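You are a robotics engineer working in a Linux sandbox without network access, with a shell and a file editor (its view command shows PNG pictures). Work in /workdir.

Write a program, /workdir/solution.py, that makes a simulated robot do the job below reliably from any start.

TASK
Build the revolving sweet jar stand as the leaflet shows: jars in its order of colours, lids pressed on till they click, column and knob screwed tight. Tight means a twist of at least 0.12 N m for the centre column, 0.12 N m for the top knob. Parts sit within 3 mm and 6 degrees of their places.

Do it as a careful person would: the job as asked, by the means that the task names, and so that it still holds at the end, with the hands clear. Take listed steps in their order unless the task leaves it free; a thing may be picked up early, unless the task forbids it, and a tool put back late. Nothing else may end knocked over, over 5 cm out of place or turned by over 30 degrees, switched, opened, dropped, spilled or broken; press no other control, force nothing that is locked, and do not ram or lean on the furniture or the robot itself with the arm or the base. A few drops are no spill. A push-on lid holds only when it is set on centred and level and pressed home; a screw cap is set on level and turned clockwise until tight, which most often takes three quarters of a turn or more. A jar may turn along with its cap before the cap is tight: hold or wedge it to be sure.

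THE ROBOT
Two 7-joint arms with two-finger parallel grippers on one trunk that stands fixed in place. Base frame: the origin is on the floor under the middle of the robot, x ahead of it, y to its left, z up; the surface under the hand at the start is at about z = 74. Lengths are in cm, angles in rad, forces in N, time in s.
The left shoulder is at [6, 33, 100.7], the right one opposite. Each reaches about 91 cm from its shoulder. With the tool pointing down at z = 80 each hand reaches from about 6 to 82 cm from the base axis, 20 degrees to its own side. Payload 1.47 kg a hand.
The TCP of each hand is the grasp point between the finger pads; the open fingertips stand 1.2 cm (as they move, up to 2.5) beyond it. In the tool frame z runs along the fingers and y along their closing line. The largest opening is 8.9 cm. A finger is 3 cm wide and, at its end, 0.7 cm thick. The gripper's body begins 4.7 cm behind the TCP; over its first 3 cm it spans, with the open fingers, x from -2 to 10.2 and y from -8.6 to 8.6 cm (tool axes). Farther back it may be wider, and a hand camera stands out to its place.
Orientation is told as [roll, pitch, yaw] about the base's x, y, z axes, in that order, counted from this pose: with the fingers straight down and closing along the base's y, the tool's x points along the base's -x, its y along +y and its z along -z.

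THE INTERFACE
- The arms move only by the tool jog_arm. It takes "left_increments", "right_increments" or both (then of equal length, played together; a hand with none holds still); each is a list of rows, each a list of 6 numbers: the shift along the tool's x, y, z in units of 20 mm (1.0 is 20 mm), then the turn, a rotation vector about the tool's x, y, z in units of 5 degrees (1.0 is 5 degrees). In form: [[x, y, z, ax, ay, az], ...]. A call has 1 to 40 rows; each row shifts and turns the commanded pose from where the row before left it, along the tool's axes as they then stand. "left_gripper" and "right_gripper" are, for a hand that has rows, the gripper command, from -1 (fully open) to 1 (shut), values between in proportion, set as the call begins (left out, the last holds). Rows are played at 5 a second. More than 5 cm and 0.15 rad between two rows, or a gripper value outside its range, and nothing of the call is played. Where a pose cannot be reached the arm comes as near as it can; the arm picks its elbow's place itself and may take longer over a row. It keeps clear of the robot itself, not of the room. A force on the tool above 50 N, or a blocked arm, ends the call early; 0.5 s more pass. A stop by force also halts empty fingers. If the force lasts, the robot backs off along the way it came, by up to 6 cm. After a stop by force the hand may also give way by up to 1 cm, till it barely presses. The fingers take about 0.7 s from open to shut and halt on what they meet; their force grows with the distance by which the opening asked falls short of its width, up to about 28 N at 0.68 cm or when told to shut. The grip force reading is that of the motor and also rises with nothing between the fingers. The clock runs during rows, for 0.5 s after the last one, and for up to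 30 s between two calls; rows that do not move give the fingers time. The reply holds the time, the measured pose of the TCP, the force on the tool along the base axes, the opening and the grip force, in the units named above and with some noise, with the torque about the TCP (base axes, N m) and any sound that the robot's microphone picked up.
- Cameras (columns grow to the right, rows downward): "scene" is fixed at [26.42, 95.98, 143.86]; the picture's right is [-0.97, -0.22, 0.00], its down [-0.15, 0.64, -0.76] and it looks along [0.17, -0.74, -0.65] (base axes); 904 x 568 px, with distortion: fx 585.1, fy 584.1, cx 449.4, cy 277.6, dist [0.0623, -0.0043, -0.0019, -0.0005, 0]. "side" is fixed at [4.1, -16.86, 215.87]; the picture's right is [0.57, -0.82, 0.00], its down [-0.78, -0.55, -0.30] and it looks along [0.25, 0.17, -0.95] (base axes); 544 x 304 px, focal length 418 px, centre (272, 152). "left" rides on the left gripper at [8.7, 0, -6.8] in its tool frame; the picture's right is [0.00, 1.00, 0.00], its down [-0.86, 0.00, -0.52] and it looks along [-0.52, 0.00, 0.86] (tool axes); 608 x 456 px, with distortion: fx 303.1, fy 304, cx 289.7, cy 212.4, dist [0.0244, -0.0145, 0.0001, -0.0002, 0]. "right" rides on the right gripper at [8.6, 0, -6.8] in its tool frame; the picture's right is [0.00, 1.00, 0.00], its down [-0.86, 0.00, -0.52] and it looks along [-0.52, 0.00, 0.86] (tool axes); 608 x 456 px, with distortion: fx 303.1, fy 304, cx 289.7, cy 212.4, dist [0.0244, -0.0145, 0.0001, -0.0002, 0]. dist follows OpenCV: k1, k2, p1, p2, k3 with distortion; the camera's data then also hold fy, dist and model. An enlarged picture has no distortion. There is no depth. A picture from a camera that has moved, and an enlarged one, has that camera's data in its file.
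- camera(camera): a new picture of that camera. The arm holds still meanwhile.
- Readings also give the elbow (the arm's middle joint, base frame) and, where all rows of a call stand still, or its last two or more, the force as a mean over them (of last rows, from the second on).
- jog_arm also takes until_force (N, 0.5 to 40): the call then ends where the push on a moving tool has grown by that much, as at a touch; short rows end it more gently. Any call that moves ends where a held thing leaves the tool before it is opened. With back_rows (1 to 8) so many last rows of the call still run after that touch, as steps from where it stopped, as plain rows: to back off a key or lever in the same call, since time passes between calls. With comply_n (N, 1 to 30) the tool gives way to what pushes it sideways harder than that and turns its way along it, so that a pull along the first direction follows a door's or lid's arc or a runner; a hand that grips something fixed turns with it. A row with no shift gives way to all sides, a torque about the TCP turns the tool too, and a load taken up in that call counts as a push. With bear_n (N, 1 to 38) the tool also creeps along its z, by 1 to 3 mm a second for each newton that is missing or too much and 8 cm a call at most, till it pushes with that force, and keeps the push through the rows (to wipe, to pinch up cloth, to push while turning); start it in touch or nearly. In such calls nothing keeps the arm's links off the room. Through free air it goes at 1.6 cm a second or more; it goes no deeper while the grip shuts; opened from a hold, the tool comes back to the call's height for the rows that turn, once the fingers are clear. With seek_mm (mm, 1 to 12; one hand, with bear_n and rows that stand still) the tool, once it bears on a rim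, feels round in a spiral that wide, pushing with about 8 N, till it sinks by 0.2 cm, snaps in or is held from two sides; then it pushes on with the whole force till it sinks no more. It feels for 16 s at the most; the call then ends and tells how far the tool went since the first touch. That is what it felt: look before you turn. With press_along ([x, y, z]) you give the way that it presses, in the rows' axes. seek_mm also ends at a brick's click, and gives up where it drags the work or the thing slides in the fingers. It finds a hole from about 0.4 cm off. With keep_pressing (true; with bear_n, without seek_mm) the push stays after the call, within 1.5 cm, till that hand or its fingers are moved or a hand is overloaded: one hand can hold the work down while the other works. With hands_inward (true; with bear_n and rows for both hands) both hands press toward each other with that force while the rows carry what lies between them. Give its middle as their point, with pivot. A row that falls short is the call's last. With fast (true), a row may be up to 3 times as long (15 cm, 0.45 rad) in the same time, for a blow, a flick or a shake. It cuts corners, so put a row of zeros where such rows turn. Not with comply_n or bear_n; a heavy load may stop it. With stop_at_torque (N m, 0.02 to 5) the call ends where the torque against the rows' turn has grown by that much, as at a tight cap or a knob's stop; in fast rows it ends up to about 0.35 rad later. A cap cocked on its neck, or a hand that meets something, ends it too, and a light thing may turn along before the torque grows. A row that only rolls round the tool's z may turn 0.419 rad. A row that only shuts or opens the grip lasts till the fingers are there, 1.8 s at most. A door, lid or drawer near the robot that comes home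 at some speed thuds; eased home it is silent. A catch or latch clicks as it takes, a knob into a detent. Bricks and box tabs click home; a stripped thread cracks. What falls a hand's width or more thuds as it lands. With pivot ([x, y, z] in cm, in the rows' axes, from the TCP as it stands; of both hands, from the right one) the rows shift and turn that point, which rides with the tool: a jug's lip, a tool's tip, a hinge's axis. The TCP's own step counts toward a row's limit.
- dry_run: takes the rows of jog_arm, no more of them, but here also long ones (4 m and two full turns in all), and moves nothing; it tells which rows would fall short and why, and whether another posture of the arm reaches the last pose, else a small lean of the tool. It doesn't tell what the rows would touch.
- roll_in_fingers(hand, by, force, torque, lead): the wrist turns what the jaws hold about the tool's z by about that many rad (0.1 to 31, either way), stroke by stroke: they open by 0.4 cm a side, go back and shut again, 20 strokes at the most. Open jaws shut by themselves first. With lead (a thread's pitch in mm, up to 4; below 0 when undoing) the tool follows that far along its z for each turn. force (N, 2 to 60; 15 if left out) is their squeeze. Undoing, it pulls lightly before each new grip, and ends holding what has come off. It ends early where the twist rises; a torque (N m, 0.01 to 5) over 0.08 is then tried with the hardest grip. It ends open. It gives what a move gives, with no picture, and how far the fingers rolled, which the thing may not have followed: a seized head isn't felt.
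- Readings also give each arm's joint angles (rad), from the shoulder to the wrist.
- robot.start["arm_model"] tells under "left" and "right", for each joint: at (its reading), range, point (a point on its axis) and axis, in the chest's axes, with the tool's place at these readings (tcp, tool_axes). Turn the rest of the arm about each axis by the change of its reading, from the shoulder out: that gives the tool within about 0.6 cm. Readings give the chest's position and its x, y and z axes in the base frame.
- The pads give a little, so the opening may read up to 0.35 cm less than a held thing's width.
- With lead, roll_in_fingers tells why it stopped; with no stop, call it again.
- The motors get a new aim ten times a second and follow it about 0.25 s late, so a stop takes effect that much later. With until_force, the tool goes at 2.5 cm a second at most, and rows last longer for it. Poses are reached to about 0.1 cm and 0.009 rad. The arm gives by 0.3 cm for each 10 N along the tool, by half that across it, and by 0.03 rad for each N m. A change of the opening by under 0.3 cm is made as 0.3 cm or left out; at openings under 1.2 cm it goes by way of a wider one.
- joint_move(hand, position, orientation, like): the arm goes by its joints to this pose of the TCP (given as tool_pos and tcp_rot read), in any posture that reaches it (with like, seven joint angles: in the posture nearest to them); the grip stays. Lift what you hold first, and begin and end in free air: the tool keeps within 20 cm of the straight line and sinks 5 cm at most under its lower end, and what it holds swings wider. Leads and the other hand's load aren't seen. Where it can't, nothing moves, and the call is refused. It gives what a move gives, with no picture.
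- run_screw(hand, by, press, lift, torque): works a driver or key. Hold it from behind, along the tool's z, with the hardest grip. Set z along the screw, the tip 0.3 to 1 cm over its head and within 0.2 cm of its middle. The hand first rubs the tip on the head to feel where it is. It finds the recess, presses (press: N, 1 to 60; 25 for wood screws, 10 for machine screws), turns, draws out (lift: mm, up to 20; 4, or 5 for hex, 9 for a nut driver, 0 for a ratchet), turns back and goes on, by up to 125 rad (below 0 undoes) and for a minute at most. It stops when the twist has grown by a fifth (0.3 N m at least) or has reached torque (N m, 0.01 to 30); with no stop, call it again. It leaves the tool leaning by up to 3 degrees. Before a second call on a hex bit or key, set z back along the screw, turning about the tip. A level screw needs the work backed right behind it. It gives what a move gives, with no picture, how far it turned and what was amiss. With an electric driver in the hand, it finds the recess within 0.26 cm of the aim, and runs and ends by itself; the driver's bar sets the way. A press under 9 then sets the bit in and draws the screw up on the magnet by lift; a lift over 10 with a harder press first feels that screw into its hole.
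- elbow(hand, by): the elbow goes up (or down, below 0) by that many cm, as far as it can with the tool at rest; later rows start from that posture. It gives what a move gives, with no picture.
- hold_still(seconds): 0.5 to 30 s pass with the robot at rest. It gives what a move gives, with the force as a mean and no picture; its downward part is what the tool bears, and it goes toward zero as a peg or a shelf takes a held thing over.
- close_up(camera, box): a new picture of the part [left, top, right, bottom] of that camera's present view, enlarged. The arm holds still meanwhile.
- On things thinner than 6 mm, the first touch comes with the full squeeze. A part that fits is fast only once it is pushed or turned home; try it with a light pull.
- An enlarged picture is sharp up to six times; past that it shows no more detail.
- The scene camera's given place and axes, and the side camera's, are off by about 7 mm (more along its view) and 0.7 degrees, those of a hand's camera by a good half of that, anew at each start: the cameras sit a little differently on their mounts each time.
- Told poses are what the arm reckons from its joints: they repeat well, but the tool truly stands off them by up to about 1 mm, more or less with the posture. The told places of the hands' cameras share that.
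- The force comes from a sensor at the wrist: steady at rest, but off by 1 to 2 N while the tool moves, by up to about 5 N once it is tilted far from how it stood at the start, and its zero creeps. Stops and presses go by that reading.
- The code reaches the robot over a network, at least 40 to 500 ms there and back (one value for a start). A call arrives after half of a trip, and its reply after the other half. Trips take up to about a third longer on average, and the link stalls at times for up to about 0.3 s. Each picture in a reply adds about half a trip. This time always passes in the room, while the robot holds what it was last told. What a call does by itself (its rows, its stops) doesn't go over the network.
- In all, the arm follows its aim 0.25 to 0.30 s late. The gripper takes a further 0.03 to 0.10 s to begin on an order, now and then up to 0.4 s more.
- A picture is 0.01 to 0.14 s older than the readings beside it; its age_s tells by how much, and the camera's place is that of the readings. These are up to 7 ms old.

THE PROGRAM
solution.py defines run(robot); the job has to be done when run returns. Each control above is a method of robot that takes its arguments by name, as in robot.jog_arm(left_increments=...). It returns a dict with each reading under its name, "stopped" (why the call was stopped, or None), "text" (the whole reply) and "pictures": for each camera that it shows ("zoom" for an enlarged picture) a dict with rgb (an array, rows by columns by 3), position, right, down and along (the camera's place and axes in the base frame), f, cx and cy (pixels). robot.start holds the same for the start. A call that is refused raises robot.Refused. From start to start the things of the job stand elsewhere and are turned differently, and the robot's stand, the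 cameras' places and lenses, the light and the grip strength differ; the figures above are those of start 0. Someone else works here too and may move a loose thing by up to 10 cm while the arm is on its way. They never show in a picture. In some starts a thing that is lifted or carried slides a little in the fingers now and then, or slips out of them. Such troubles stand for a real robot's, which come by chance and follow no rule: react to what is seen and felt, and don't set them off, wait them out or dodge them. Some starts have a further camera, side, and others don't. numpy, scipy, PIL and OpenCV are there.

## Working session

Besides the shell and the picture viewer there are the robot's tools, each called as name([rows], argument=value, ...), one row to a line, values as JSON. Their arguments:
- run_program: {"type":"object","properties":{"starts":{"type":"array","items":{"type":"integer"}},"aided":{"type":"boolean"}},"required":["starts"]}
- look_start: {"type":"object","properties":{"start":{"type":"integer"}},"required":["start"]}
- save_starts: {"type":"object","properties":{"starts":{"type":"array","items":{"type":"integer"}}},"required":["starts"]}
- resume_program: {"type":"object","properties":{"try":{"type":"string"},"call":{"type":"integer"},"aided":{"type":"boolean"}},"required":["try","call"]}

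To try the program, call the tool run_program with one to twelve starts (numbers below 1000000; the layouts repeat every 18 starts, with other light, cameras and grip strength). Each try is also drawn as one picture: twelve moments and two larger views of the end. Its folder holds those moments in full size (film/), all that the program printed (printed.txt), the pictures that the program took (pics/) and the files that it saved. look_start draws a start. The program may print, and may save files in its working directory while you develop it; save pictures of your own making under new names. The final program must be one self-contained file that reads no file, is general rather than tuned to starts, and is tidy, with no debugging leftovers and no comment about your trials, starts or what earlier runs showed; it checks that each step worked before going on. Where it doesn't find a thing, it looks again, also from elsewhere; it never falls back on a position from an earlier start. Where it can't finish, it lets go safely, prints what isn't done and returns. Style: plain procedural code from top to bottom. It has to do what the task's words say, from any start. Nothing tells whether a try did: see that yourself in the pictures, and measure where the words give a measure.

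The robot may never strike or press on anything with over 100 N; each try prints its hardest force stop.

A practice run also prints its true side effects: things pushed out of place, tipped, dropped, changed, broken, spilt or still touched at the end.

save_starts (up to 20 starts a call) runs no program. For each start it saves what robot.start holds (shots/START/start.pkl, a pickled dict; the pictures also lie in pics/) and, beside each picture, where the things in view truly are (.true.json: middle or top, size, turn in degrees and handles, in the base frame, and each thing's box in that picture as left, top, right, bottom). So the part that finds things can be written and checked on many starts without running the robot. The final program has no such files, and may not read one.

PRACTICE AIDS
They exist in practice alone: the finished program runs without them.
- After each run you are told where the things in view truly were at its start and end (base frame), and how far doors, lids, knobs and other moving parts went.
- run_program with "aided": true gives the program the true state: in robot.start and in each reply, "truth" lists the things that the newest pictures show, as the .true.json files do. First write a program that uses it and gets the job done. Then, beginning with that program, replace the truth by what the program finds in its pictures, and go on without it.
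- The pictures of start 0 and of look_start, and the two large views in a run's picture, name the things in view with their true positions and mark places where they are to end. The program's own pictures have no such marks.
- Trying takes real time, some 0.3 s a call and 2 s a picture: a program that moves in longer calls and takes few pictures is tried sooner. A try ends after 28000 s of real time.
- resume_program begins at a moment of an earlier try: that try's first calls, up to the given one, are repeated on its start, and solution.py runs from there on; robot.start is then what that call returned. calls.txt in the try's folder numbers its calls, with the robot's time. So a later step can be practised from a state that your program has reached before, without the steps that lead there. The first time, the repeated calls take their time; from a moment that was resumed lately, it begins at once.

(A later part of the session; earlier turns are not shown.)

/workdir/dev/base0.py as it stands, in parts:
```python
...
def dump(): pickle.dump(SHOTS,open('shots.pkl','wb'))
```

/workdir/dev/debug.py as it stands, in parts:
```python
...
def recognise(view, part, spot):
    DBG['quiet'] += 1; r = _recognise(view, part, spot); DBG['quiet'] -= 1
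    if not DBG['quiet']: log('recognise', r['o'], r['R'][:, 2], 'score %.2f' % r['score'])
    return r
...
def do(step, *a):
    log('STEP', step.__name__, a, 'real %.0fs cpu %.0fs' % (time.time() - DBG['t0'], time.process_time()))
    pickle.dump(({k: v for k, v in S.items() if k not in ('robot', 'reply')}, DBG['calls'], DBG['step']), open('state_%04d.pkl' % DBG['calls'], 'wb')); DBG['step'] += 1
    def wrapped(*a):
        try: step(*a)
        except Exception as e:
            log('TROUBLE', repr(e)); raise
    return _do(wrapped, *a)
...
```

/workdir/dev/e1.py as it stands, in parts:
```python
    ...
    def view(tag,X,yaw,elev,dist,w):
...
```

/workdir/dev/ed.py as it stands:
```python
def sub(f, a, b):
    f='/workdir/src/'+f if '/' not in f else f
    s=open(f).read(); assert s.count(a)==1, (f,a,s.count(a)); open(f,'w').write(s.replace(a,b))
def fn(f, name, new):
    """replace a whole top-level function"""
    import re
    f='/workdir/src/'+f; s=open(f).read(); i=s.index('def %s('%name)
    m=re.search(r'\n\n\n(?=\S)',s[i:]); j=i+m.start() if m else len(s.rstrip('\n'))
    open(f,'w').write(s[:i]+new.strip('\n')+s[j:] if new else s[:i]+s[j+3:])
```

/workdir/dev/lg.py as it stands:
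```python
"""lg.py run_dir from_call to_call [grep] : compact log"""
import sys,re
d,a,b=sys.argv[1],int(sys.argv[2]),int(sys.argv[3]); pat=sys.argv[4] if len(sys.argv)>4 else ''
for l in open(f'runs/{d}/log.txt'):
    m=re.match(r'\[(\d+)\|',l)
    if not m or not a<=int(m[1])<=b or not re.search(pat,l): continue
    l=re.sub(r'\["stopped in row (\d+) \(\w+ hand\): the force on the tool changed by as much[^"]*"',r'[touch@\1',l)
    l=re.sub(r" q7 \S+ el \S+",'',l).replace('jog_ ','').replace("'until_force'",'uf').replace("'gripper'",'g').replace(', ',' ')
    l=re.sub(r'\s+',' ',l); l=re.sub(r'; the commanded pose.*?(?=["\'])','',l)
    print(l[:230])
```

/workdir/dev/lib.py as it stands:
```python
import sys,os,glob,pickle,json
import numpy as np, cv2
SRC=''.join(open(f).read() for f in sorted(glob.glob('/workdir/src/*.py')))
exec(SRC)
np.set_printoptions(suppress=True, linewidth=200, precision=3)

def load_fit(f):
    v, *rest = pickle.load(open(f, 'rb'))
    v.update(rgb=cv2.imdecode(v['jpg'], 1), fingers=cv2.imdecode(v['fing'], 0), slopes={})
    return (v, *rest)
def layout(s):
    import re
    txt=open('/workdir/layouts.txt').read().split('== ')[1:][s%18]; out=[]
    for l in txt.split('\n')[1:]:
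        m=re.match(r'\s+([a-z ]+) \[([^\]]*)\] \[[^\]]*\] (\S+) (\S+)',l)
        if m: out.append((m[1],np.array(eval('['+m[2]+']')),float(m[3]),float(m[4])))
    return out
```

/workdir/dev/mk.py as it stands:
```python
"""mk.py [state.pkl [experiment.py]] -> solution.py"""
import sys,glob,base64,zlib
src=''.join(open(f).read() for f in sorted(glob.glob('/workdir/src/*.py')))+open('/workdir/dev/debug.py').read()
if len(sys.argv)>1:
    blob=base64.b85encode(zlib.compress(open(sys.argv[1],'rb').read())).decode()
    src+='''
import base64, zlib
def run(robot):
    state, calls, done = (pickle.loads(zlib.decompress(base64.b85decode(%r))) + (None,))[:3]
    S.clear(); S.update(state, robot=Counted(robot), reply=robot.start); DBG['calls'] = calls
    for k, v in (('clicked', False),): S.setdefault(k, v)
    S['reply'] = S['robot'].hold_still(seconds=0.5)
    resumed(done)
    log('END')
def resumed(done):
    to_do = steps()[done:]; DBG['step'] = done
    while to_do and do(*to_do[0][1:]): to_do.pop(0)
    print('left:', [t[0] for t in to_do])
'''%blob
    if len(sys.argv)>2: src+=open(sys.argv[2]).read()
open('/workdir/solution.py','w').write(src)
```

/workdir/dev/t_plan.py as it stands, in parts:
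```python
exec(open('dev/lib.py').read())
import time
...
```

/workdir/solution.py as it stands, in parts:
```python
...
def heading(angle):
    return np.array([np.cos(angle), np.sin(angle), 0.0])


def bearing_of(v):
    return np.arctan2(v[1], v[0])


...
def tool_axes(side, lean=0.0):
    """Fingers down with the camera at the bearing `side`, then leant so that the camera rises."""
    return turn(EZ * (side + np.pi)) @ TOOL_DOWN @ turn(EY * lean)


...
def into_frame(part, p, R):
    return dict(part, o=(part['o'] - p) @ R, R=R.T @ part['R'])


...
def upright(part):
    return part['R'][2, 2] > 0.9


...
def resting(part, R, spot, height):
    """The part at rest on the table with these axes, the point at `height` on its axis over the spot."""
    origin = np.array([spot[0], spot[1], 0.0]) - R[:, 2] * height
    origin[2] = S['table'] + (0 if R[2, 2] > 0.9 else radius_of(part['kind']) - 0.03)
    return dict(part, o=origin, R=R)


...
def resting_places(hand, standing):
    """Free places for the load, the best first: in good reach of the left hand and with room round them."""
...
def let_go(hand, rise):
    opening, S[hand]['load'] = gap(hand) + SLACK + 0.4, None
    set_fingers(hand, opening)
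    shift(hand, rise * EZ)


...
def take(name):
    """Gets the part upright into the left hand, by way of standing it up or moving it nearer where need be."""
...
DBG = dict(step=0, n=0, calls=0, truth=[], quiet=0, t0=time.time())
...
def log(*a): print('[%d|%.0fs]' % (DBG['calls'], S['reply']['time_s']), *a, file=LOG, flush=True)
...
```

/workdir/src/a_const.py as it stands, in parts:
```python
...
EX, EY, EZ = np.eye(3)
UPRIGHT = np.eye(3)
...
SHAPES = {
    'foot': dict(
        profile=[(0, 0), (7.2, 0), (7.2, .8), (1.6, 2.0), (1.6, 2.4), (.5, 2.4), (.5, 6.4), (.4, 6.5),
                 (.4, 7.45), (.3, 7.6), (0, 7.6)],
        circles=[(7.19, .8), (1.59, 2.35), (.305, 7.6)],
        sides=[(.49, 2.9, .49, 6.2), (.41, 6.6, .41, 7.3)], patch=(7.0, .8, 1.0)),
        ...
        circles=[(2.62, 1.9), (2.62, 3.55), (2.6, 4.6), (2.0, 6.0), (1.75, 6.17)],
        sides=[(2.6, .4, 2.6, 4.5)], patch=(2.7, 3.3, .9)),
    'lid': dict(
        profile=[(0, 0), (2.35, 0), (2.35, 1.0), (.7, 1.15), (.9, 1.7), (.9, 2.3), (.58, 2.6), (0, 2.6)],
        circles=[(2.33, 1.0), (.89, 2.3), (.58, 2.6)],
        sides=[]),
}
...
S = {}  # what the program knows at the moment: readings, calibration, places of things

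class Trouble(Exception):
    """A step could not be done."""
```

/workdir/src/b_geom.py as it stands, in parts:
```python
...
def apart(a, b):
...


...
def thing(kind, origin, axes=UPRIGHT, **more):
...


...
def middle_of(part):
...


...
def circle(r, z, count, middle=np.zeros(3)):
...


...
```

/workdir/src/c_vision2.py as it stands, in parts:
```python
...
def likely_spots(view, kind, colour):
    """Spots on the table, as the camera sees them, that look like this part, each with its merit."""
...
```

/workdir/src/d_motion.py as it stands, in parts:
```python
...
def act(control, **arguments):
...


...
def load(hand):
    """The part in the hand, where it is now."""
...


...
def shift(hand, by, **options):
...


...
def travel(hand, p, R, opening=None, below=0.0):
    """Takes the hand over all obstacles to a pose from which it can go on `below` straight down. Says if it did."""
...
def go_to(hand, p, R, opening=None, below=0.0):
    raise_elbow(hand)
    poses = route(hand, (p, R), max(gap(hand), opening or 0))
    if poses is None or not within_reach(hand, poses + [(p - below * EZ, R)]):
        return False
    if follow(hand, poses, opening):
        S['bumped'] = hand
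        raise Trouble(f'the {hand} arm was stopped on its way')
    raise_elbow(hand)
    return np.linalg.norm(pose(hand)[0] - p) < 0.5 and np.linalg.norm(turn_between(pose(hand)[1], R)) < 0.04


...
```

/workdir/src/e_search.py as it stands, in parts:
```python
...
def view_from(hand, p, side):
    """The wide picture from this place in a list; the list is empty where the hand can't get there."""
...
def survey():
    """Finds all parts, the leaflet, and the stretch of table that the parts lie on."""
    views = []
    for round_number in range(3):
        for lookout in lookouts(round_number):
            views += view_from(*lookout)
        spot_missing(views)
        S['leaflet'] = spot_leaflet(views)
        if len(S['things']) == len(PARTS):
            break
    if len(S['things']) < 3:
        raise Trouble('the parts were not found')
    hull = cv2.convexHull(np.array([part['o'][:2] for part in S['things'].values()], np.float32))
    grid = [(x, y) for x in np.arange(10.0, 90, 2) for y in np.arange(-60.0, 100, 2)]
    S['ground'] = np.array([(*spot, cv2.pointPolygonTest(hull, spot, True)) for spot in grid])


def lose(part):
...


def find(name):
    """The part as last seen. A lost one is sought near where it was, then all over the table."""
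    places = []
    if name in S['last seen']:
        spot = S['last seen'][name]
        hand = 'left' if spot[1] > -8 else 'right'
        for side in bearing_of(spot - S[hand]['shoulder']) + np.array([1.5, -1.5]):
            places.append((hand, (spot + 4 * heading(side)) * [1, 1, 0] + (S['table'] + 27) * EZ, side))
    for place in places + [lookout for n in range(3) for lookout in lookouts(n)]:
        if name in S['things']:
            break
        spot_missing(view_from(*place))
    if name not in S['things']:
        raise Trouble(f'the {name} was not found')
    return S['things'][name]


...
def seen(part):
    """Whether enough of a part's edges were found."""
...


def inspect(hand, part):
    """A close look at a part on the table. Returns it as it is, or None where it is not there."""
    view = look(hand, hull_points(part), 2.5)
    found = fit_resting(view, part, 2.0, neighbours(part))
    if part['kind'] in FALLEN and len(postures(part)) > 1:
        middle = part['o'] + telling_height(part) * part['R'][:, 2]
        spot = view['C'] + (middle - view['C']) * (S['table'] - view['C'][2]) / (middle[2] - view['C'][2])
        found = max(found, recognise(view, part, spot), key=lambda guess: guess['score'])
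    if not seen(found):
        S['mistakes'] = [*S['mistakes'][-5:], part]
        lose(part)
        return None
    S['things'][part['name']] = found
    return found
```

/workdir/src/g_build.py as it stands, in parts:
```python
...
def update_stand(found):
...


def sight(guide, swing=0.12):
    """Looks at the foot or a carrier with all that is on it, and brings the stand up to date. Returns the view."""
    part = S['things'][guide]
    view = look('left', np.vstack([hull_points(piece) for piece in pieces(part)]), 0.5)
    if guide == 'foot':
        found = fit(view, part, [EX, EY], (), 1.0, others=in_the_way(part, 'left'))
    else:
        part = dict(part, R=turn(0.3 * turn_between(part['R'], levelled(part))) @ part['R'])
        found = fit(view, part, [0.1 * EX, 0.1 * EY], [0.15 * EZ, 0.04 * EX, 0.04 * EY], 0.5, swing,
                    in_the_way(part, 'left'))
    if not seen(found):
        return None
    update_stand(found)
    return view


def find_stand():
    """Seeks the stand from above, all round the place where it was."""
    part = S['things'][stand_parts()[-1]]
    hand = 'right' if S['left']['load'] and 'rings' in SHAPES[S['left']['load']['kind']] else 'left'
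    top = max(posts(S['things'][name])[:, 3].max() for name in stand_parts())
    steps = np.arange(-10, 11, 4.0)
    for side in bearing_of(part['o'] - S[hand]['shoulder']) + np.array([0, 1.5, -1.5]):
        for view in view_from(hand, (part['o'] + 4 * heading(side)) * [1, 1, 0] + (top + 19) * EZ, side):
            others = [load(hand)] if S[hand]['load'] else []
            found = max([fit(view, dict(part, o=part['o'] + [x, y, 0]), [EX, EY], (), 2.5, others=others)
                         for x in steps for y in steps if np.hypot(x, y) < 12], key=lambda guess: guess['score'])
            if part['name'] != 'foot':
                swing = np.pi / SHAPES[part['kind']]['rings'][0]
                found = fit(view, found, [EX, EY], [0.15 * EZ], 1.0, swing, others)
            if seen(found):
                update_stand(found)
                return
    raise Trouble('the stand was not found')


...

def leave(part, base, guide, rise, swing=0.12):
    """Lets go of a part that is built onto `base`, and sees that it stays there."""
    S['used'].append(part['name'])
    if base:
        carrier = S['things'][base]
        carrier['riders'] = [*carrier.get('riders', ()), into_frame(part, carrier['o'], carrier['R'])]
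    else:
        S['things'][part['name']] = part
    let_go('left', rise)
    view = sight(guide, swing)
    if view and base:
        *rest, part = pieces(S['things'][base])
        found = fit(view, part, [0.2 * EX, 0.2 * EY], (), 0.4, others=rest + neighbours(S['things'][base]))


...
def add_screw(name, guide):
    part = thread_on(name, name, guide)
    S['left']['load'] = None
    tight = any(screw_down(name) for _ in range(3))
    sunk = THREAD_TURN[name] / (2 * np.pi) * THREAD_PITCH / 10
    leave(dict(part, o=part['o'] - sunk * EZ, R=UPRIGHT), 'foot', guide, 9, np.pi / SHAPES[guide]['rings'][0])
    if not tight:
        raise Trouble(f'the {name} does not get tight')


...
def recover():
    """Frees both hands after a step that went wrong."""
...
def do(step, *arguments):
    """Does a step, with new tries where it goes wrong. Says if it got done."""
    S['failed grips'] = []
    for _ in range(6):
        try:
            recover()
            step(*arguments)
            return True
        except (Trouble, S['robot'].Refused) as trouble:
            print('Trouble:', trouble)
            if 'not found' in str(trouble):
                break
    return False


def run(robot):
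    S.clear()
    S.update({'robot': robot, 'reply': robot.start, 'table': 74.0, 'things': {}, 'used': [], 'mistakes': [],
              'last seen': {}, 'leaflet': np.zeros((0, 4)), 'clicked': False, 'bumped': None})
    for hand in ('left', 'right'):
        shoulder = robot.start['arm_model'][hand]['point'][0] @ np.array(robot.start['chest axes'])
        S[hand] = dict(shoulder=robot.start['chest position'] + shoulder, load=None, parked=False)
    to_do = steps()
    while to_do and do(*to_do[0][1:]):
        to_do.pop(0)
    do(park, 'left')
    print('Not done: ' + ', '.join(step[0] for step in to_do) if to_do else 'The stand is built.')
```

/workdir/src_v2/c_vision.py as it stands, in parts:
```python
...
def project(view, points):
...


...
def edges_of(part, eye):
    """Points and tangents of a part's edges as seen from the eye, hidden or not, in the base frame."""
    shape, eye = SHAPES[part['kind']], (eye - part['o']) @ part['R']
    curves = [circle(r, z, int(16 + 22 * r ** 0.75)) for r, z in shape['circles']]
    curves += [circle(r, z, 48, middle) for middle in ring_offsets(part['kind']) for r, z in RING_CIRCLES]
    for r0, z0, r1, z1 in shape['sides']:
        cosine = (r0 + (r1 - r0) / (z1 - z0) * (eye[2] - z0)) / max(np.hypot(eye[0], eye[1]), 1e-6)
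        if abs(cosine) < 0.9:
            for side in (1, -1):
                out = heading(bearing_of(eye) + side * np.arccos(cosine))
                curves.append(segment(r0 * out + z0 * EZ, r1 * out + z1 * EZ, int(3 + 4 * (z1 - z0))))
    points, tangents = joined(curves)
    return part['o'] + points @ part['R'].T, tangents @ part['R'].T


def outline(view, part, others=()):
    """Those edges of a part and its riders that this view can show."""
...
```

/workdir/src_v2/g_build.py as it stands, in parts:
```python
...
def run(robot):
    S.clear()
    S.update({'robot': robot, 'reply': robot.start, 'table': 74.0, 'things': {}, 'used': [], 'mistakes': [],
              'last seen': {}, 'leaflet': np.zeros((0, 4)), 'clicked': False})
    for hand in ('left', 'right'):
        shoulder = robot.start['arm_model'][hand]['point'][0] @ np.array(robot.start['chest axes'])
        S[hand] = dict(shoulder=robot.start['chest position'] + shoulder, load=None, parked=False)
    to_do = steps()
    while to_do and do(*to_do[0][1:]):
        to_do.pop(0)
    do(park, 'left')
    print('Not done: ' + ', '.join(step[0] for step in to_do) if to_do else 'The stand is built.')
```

View /tmp/a.png

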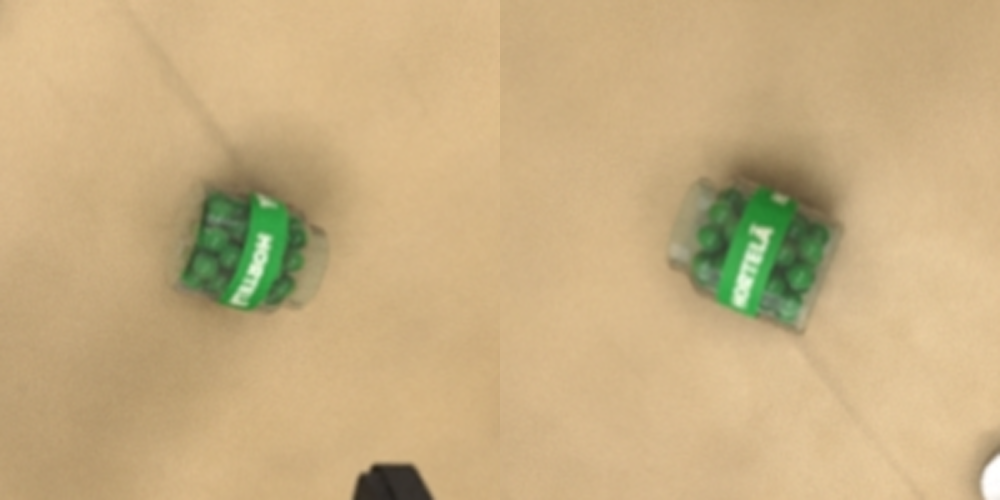

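```bash
cd /workdir && python3 - <<'E'
exec(open('dev/ed.py').read())
sub('a_const.py','''class Trouble(Exception):
    """A step could not be done."""
''','''class Trouble(Exception):
    """A step could not be done."""


class DeadEnd(Trouble):
    """A step could not be done, and trying it again is of no use."""
''')
sub('d_motion.py','''        S['bumped'] = hand
''','''        shift(hand, 6 * EZ, until_force=20)
''')
sub('g_build.py',""", 'clicked': False, 'bumped': None})""",""", 'clicked': False})""")
sub('e_search.py',"raise Trouble('the parts were not found')","raise DeadEnd('the parts were not found')")
sub('e_search.py',"raise Trouble(f'the {name} was not found')","raise DeadEnd(f'the {name} was not found')")
sub('g_build.py',"raise Trouble(f'the {name} does not get tight')","raise DeadEnd(f'the {name} does not get tight')")
sub('g_build.py',"""            if 'not found' in str(trouble):
                break""","""            if isinstance(trouble, DeadEnd):
                break""")
fn('g_build.py','leave','''
def leave(part, base, guide, rise, swing=0.12):
    """Lets go of a part that is now built onto `base`, and sees how the stand has come to rest."""
    S['used'].append(part['name'])
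    if base:
        carrier = S['things'][base]
        carrier['riders'] = [*carrier.get('riders', ()), into_frame(part, carrier['o'], carrier['R'])]
    else:
        S['things'][part['name']] = part
    let_go('left', rise)
    sight(guide, swing)
''')
sub('g_build.py','''    """Looks at the foot or a carrier with all that is on it, and brings the stand up to date. Returns the view."""''',
'''    """Looks at the foot or a carrier with all that is on it, and brings the stand up to date. Says if it saw it."""''')
sub('g_build.py','''    if not seen(found):
        return None
    update_stand(found)
    return view
''','''    if seen(found):
        update_stand(found)
    return seen(found)
''')
# fallen outlines
sub('a_const.py','''        sides=[(2.6, .4, 2.6, 4.5)], patch=(2.7, 3.3, .9)),''','''        sides=[(2.6, .4, 2.6, 4.5)], patch=(2.7, 3.3, .9),
        fallen=dict(circles=[(2.6, .03), (2.62, 1.9), (2.62, 3.55), (2.0, 6.17)],
                    sides=[(2.6, .2, 2.6, 4.5), (2.5, 4.7, 2.1, 5.0), (2.0, 5.2, 2.0, 6.1)])),''')
sub('a_const.py','''        circles=[(2.33, 1.0), (.89, 2.3), (.58, 2.6)],
        sides=[]),''','''        circles=[(2.33, 1.0), (.89, 2.3), (.58, 2.6)],
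        sides=[], fallen=dict(circles=[(2.33, 0), (2.33, 1.0), (.89, 2.3)], sides=[(2.33, .1, 2.33, .9)])),''')
sub('c_vision.py','''    shape, eye = SHAPES[part['kind']], (eye - part['o']) @ part['R']
    curves = [circle''','''    shape, eye = SHAPES[part['kind']], (eye - part['o']) @ part['R']
    if not upright(part):
        shape = shape.get('fallen', shape)
    curves = [circle''')
E
cat > dev/e14.py <<'E'
def resumed(done):
    """drop things on purpose and photograph them"""
    spots = []
    for name, lean, height in (('green jar', 1.2, 2.0), ('white jar', 1.2, 2.0), ('lid 1', 1.25, 9), ('lid 2', 1.3, 14), ('lid 3', 1.3, 5), ('lid 4', 0.0, 18), ('lid 5', 0.3, 22)):
        take(name)
        for place in resting_places('left', 0.0)[:60:3]:
            side = bearing_of(place['o'] - S['left']['shoulder'])
            R = tool_axes(side + np.pi * 0, -lean)
            p = np.r_[place['o'][:2], S['table'] + 4 + height]
            ok = False
            for R in (tool_axes(side + np.pi, lean), tool_axes(side + np.pi / 2, lean), tool_axes(side - np.pi / 2, lean)):
                if travel('left', p, R): ok = True; break
            if ok: break
        else:
            log('NO WAY', name); recover(); continue
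        l = load('left'); log('DROP', name, l['o'], l['R'][:, 2])
        let_go('left', 6); lose(l)
        act('hold_still', seconds=3)
        S['things']['ghost ' + name] = dict(resting(l, UPRIGHT, l['o'], 0), name='ghost ' + name, kind='bearing')
        for side in bearing_of(l['o'] - S['left']['shoulder']) + np.array([1.5, -1.5]):
            for v in view_from('left', (l['o'] + 4 * heading(side)) * [1, 1, 0] + (S['table'] + 27) * EZ, side):
                pickle.dump(dict({k: x for k, x in v.items() if k != 'slopes'}, truth=DBG['truth'], name=name, hue=S['left']['table hue']), open('w%03d.pkl' % v['call'], 'wb'))
    pickle.dump(({k: v for k, v in S.items() if k not in ('robot', 'reply')}, DBG['calls'], done), open('state_%04d.pkl' % DBG['calls'], 'wb'))
E
ls runs/021_start7/state_00*; python3 dev/mk.py runs/021_start7/state_0030.pkl dev/e14.py; python3 -c "
exec(open('solution.py').read().replace(\"open('log.txt'\",\"open('/tmp/log.txt'\"))"; sed -n 28,33p runs/021_start7/calls.txt | cut -c1-150
```

```text
runs/021_start7/state_0000.pkl
runs/021_start7/state_0026.pkl
runs/021_start7/state_0030.pkl
runs/021_start7/state_0047.pkl
runs/021_start7/state_0067.pkl
28 79.7 s jog_arm
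29 80.0 s close_up
30 80.7 s close_up
31 81.5 s dry_run
32 85.6 s jog_arm
33 86.0 s close_up
```

resume_program(try="021_start7", call=30, aided=true)

```text
start 7: the program ran to its end; ended at 529 s after 204 calls; force stops 0; side effects: none; picture: runs/022_start7/film.png
truly, at the start (base frame, cm): jar stand foot middle [41.8, 12.3, 77.8], turned -68.0 degrees; thrust bearing middle [55.1, 31.4, 74.5], turned 101.0 degrees; large jar carrier middle [41.1, 36.1, 75.5], turned -94.0 degrees; red sweet jar middle [35.6, 59.9, 77.1], turned 137.0 degrees; yellow sweet jar middle [24.5, -7.0, 77.1], turned -62.0 degrees; green sweet jar middle [57.8, 44.4, 77.1], turned -173.0 degrees; purple sweet jar middle [26.6, -23.2, 77.1], turned 162.0 degrees; thrust bearing middle [26.1, 9.5, 74.5], turned 103.0 degrees; small jar carrier middle [41.7, -14.8, 75.5], turned 87.0 degrees; orange sweet jar middle [26.0, 41.2, 77.1], turned 1.0 degrees; blue sweet jar middle [56.9, -27.9, 77.1], turned 154.0 degrees; white sweet jar middle [37.4, -30.6, 77.1], turned -60.0 degrees; centre column middle [60.8, 19.8, 75.6], turned 3.0 degrees; top knob middle [58.2, -14.0, 75.3], turned -114.0 degrees; jar lid middle [44.0, 56.0, 75.3], turned -105.0 degrees; jar lid middle [23.3, 26.4, 75.3], turned -101.0 degrees
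truly, at the end (base frame, cm): jar stand foot middle [41.8, 12.3, 77.8], turned -68.0 degrees; thrust bearing middle [55.1, 31.4, 74.5], turned 101.0 degrees; large jar carrier middle [41.1, 36.1, 75.5], turned -94.0 degrees; red sweet jar middle [35.6, 59.9, 77.1], turned 137.0 degrees; yellow sweet jar middle [24.5, -7.0, 77.1], turned -62.0 degrees; green sweet jar middle [63.9, 37.8, 76.5], turned 8.0 degrees; purple sweet jar middle [26.6, -23.2, 77.1], turned 162.0 degrees; thrust bearing middle [26.1, 9.5, 74.5], turned 103.0 degrees; small jar carrier middle [41.7, -14.8, 75.5], turned 87.0 degrees; orange sweet jar middle [26.0, 41.2, 77.1], turned 1.0 degrees; blue sweet jar middle [56.9, -27.9, 77.1], turned 154.0 degrees; white sweet jar middle [55.2, -4.9, 76.6], turned 142.0 degrees; centre column middle [60.8, 19.8, 75.6], turned 3.0 degrees; top knob middle [58.2, -14.0, 75.3], turned -114.0 degrees; jar lid middle [43.5, 56.7, 75.3], turned 117.0 degrees; jar lid middle [30.8, -2.9, 75.3], turned -19.0 degrees
```

```bash
cd /workdir && python3 dev/lg.py 022_start7 0 999 'DROP|NO WAY|TROUBLE|LOSE|GRIP|SPOT' && cat runs/022_start7/printed.txt | tail -5; ls runs/022_start7/w*.pkl runs/022_start7/state*; python3 - <<'E'
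import pickle,cv2,numpy as np,glob
exec(open('dev/lib.py').read())
ims=[]
for f in sorted(glob.glob('runs/022_start7/w*.pkl')):
    v=pickle.load(open(f,'rb'))
    im=v['rgb'][:,:,::-1].copy(); cv2.putText(im,f[-8:]+' '+v.get('name',''),(5,25),0,.8,(0,0,255),2)
    ims.append(cv2.resize(im,None,fx=.66,fy=.66,interpolation=cv2.INTER_AREA))
while len(ims)%4: ims.append(0*ims[0])
cv2.imwrite('/tmp/a.png',np.vstack([np.hstack(ims[i:i+4]) for i in range(0,len(ims),4)]))
E
```

```text
[34|88s] GRIP green jar left [0. 0. 0.] True 0.0 cost 0.60 
[42|105s] DROP green jar [63.6 42.65 78.22] [ 0.08 -0.93 0.37] 
[44|108s] LOSE green jar [63.6 42.65 78.22] None since lift 11.3 
[56|134s] GRIP white jar right [0.52 0. 0. ] False 0.0 cost 3.60 
[73|172s] GRIP white jar left [4.45 0. 0. ] True 0.0 cost 0.38 
[82|194s] DROP white jar [56.69 -0.48 78.31] [-0.57 -0.74 0.36] 
[84|197s] LOSE white jar [56.69 -0.48 78.31] None since lift 15.2 
[96|225s] GRIP lid 1 right [ 6.02 -0.15 0. ] False 0.0 cost 3.49 
[113|261s] GRIP lid 1 left [0.52 0. 0. ] True 0.0 cost 0.96 
[121|278s] DROP lid 1 [52.82 53.35 85.77] [ 0.32 -0.89 0.32] 
[123|281s] LOSE lid 1 [52.82 53.35 85.77] None since lift 11.2 
[133|302s] GRIP lid 2 left [0.79 0. 0. ] True 0.0 cost 0.38 
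[141|318s] DROP lid 2 [64.16 33.52 90.99] [-0.06 -0.96 0.27] 
[143|321s] LOSE lid 2 [64.16 33.52 90.99] None since lift 10.2 
[153|343s] GRIP lid 3 left [4.45 0. 0. ] True 0.0 cost 0.66 
[163|366s] DROP lid 3 [58.94 53.29 81.9 ] [ 0.29 -0.92 0.27] 
[165|369s] LOSE lid 3 [58.94 53.29 81.9 ] None since lift 17.7 
[175|389s] GRIP lid 4 left [6.02 0. 0. ] True 0.0 cost 0.94 
[183|409s] DROP lid 4 [43.89 53.92 92.19] [-0. -0.01 1. ] 
[185|412s] LOSE lid 4 [43.89 53.92 92.19] None since lift 14.4 
[198|446s] GRIP lid 5 right [0.26 0. 0. ] False 0.0 cost 2.88 
[216|484s] GRIP lid 5 left [0.52 0. 0. ] True 0.0 cost 0.96 
[224|504s] DROP lid 5 [31.49 -3.19 96.47] [ 0.18 -0.24 0.95] 
[226|506s] LOSE lid 5 [31.49 -3.19 96.47] None since lift 14.4 
runs/022_start7/state_0234.pkl
runs/022_start7/w048.pkl
runs/022_start7/w051.pkl
runs/022_start7/w088.pkl
runs/022_start7/w091.pkl
runs/022_start7/w127.pkl
runs/022_start7/w130.pkl
runs/022_start7/w147.pkl
runs/022_start7/w150.pkl
runs/022_start7/w169.pkl
runs/022_start7/w172.pkl
runs/022_start7/w189.pkl
runs/022_start7/w192.pkl
runs/022_start7/w231.pkl
runs/022_start7/w234.pkl
```

View /tmp/a.png

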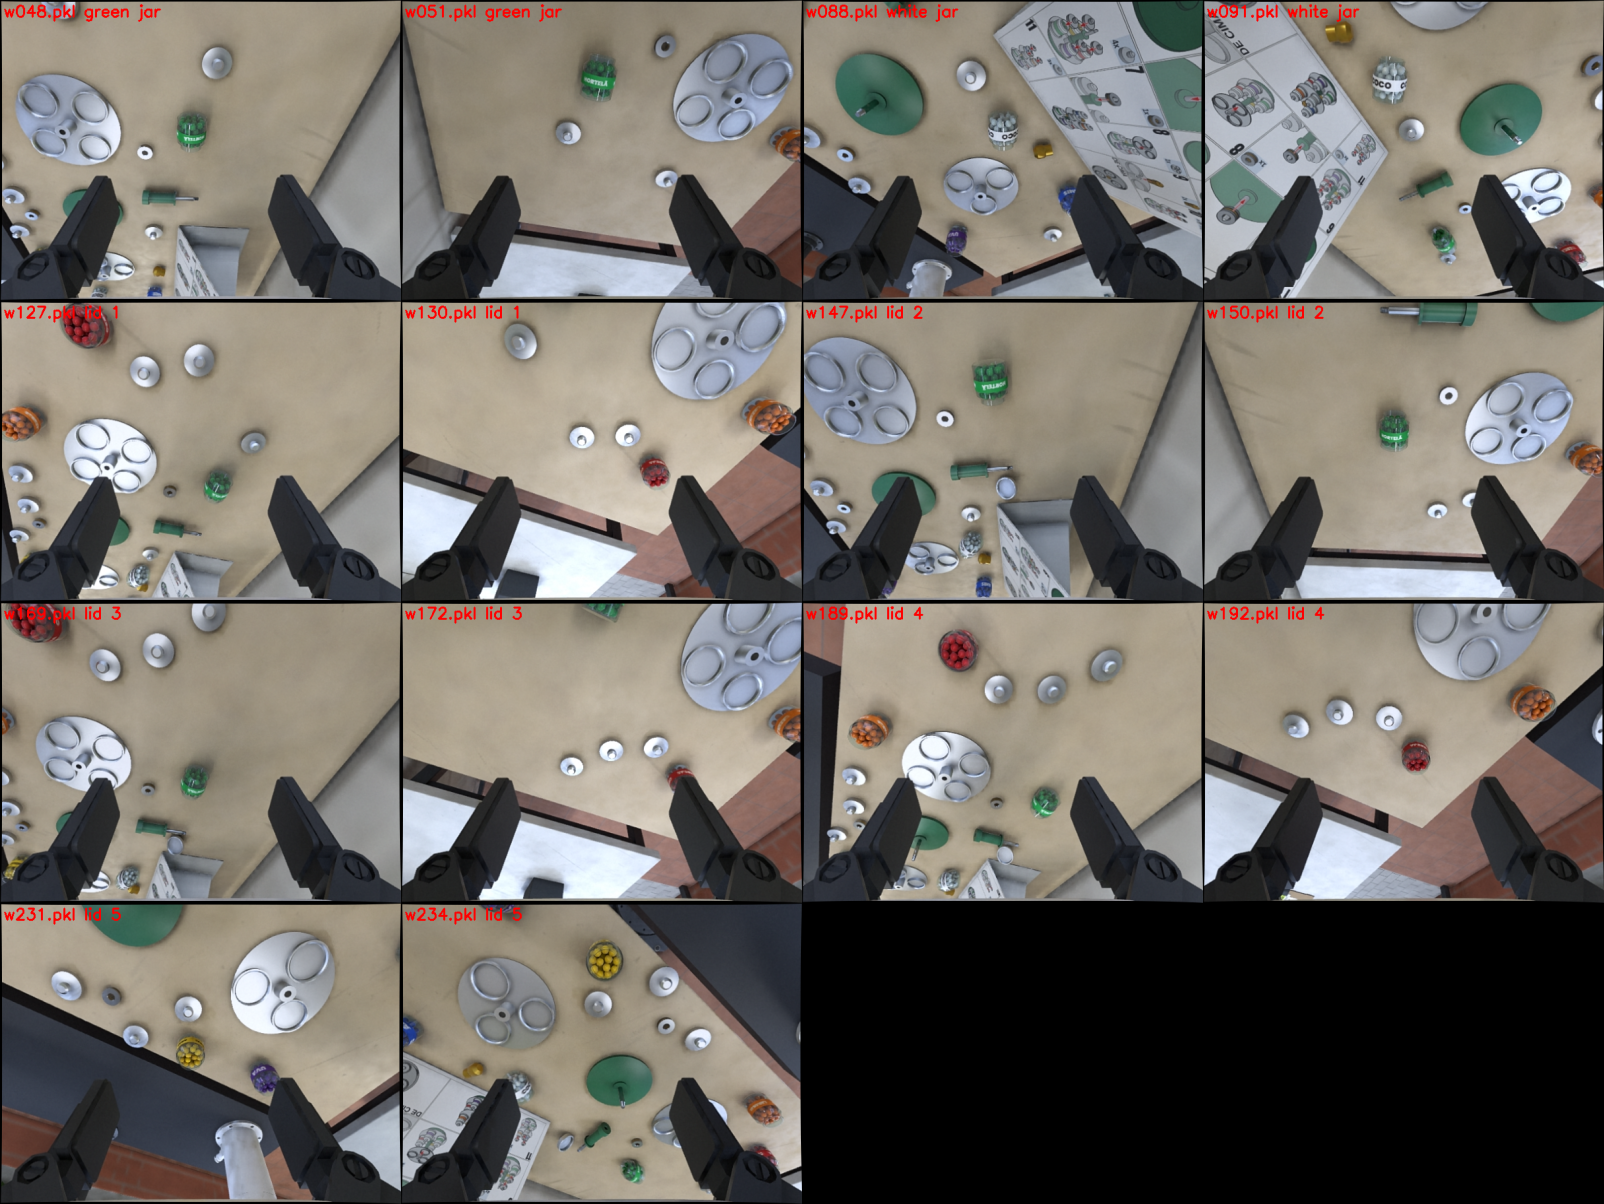

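```bash
cd /workdir && cat > dev/t_fallen.py <<'E'
exec(open('dev/lib.py').read())
import time
st=pickle.load(open('runs/022_start7/state_0234.pkl','rb'))[0]; S.update(st)
ims=[]
for n,name,kind,col,near in ((48,'green jar','jar','green',(63.9,37.8)),(51,'green jar','jar','green',(63.9,37.8)),(147,'green jar','jar','green',(63.9,37.8)),(127,'green jar','jar','green',(63.9,37.8)),(88,'white jar','jar','white',(55.2,-4.9)),(91,'white jar','jar','white',(55.2,-4.9)),(147,'lid 2','lid',None,(66,16)),(169,'lid 2','lid',None,(66,16))):
    v=pickle.load(open(f'runs/022_start7/w{n:03d}.pkl','rb')); v['slopes']={}
    t=time.time()
    spots=likely_spots(v,kind,col)
    print(n,name,[(round(m,2),s[:2].round(0).tolist()) for m,s in spots][:6])
    spots=[s for m,s in spots if apart(s,near)<9]
    if not spots: spots=[np.r_[near,74]]
    r=recognise(v,thing(kind,spots[0],name=name,colour=col),spots[0])
    print('   ',middle_of(r),r['R'][:,2],'%.2f'%r['score'],'%.1fs'%(time.time()-t),[(t['centre'],t.get('tilt'),t.get('yaw')) for t in v['truth'] if apart(t['centre'],near)<2])
    K=4; im=cv2.resize(v['rgb'][:,:,::-1],None,fx=K,fy=K,interpolation=cv2.INTER_CUBIC)
    for u in project(v,outline(v,r)[0]): cv2.circle(im,tuple(((u+.5)*K).astype(int).tolist()),2,(255,0,0),-1)
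    u=(project(v,middle_of(r))*K).astype(int); ims.append(cv2.copyMakeBorder(im,200,200,200,200,0)[u[1]:u[1]+400,u[0]:u[0]+400])
cv2.imwrite('/tmp/a.png',np.vstack([np.hstack(ims[:4]),np.hstack(ims[4:])]))
E
python3 dev/t_fallen.py
```

```text
48 green jar [(1.01, [64.0, 36.0]), (0.69, [58.0, 18.0]), (0.42, [55.0, 18.0]), (0.41, [60.0, 18.0])]
    [64.122 37.83  76.651] [-0.052 -0.999  0.   ] 0.47 0.3s [([63.9, 37.8, 76.5], 92, 8.0)]
51 green jar [(1.01, [64.0, 39.0])]
    [63.917 37.47  76.651] [ 0.055 -0.998  0.   ] 0.48 0.3s [([63.9, 37.8, 76.5], 92, 8.0)]
147 green jar [(0.99, [64.0, 37.0]), (0.63, [57.0, 18.0]), (0.52, [47.0, 12.0]), (0.45, [37.0, 15.0])]
    [63.999 37.67  76.651] [ 0.028 -1.     0.   ] 0.38 0.3s [([63.9, 37.8, 76.5], 92, 8.0)]
127 green jar [(0.95, [65.0, 36.0]), (0.47, [65.0, 33.0]), (0.46, [65.0, 38.0])]
    [63.857 37.686 76.651] [ 0.172 -0.985  0.   ] 0.54 0.3s [([63.9, 37.8, 76.5], 92, 8.0)]
88 white jar [(1.02, [54.0, -6.0]), (0.76, [56.0, 5.0]), (0.69, [20.0, 3.0]), (0.61, [66.0, 5.0]), (0.44, [38.0, -21.0]), (0.4, [47.0, -12.0])]
    [55.125 -4.964 76.651] [-0.59  -0.807  0.   ] 0.64 0.3s [([55.2, -4.9, 76.6], 88, 142.0)]
91 white jar [(1.02, [56.0, -4.0]), (0.72, [57.0, 6.0]), (0.65, [36.0, 32.0]), (0.61, [83.0, 18.0]), (0.6, [40.0, 30.0]), (0.56, [85.0, 19.0])]
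    [55.031 -5.044 76.651] [-0.588 -0.809  0.   ] 0.56 0.3s [([55.2, -4.9, 76.6], 88, 142.0)]
147 lid 2 [(0.96, [56.0, 4.0]), (0.88, [65.0, 13.0]), (0.88, [23.0, 15.0]), (0.87, [26.0, 9.0]), (0.84, [55.0, 31.0]), (0.77, [65.0, 38.0])]
    [65.925 14.275 75.406] [ 0.388 -0.544 -0.744] 0.88 0.3s []
169 lid 2 [(1.29, [44.0, 56.0]), (1.24, [51.0, 60.0]), (0.83, [55.0, 31.0]), (0.8, [65.0, 38.0]), (0.7, [57.0, 67.0]), (0.64, [33.0, 59.0])]
    [65.443 15.551 75.406] [-0.332 -0.579 -0.744] 0.63 0.3s []
```

View /tmp/a.png

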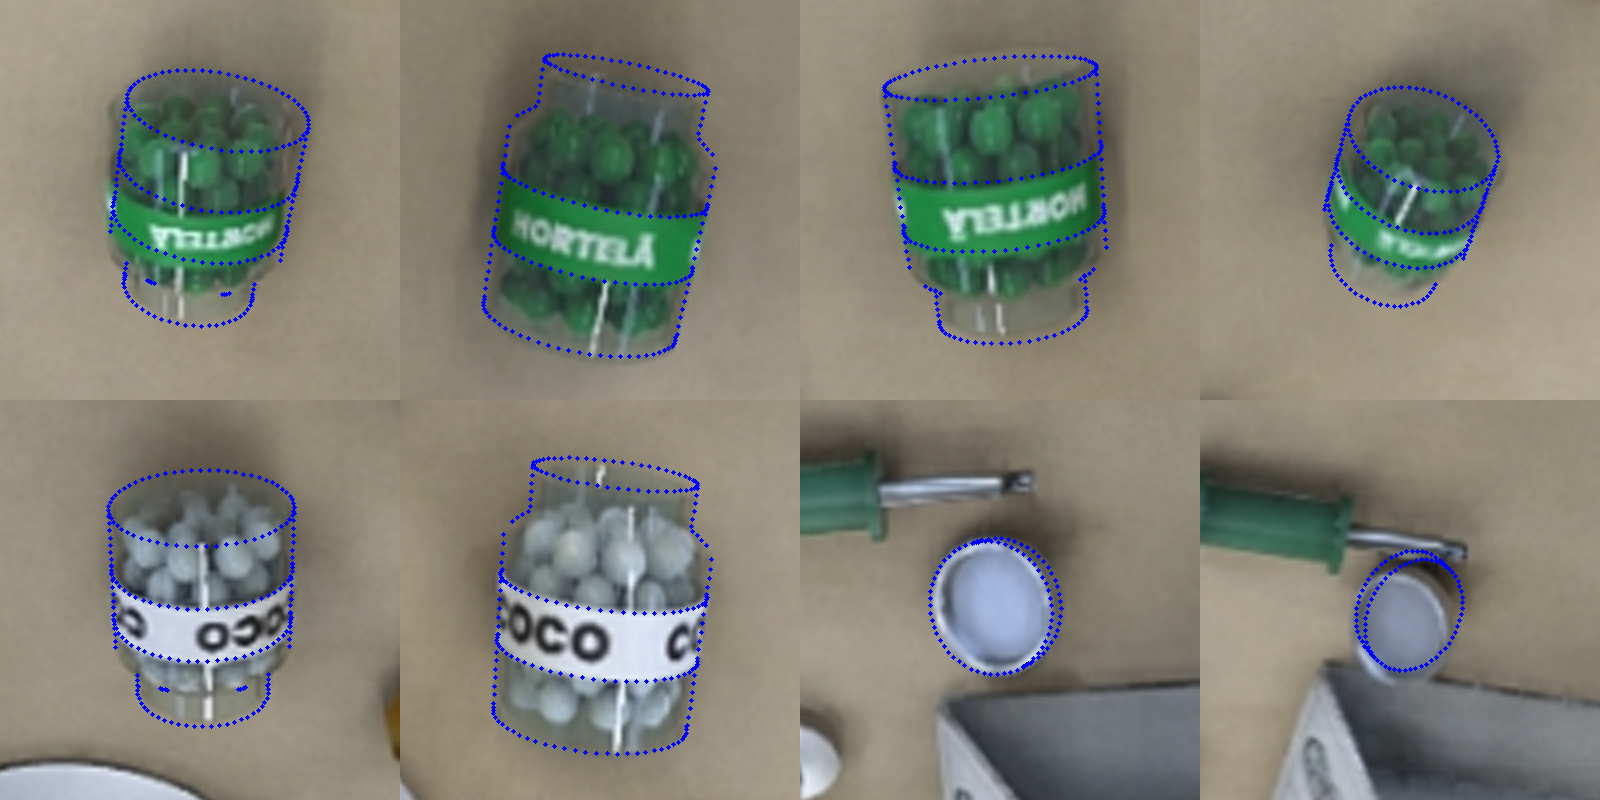

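```bash
cd /workdir && python3 - <<'E'
exec(open('dev/ed.py').read())
sub('a_const.py',"fallen=dict(circles=[(2.33, 0), (2.33, 1.0), (.89, 2.3)]","fallen=dict(circles=[(2.33, 0), (2.0, 0), (2.33, 1.0), (.89, 2.3)]")
E
cat > dev/e15.py <<'E'
def resumed(done):
    for n in list(S['things']):
        if n.startswith('ghost'): del S['things'][n]
    for name in ('green jar', 'white jar', 'lid 1', 'lid 3', 'lid 4', 'lid 5'): find(name)
    for name in ('green jar', 'white jar', 'lid 2'):
        do(take, name)
        do(lambda: None)
E
tail -2 runs/022_start7/calls.txt; python3 dev/mk.py runs/022_start7/state_0234.pkl dev/e15.py
```

```text
233 528.3 s jog_arm
234 528.7 s camera
```

resume_program(try="022_start7", call=234, aided=true)

```text
start 7: the program ran to its end; ended at 714 s after 92 calls; force stops 0; side effects: none; picture: runs/023_start7/film.png
truly, at the start (base frame, cm): jar stand foot middle [41.8, 12.3, 77.8], turned -68.0 degrees; thrust bearing middle [55.1, 31.4, 74.5], turned 101.0 degrees; large jar carrier middle [41.1, 36.1, 75.5], turned -94.0 degrees; red sweet jar middle [35.6, 59.9, 77.1], turned 137.0 degrees; yellow sweet jar middle [24.5, -7.0, 77.1], turned -62.0 degrees; green sweet jar middle [57.8, 44.4, 77.1], turned -173.0 degrees; purple sweet jar middle [26.6, -23.2, 77.1], turned 162.0 degrees; thrust bearing middle [26.1, 9.5, 74.5], turned 103.0 degrees; small jar carrier middle [41.7, -14.8, 75.5], turned 87.0 degrees; orange sweet jar middle [26.0, 41.2, 77.1], turned 1.0 degrees; blue sweet jar middle [56.9, -27.9, 77.1], turned 154.0 degrees; white sweet jar middle [37.4, -30.6, 77.1], turned -60.0 degrees; centre column middle [60.8, 19.8, 75.6], turned 3.0 degrees; top knob middle [58.2, -14.0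, 75.3], turned -114.0 degrees; jar lid middle [44.0, 56.0, 75.3], turned -105.0 degrees; jar lid middle [23.3, 26.4, 75.3], turned -101.0 degrees
truly, at the end (base frame, cm): jar stand foot middle [41.8, 12.3, 77.8], turned -68.0 degrees; thrust bearing middle [55.1, 31.4, 74.5], turned 101.0 degrees; large jar carrier middle [41.1, 36.1, 75.5], turned -94.0 degrees; red sweet jar middle [35.6, 59.9, 77.1], turned 137.0 degrees; yellow sweet jar middle [24.5, -7.0, 77.1], turned -62.0 degrees; green sweet jar middle [64.1, 40.0, 77.1], turned -69.0 degrees; purple sweet jar middle [26.6, -23.2, 77.1], turned 162.0 degrees; thrust bearing middle [26.1, 9.5, 74.5], turned 103.0 degrees; small jar carrier middle [41.7, -14.8, 75.5], turned 87.0 degrees; orange sweet jar middle [26.0, 41.2, 77.1], turned 1.0 degrees; blue sweet jar middle [56.9, -27.9, 77.1], turned 154.0 degrees; white sweet jar middle [54.0, -2.1, 77.1], turned 153.0 degrees; centre column middle [60.8, 19.8, 75.6], turned 3.0 degrees; top knob middle [58.2, -14.0, 75.3], turned -114.0 degrees; jar lid middle [43.5, 56.7, 75.3], turned 117.0 degrees; jar lid middle [58.0, 50.2, 75.3], turned -18.0 degrees
```

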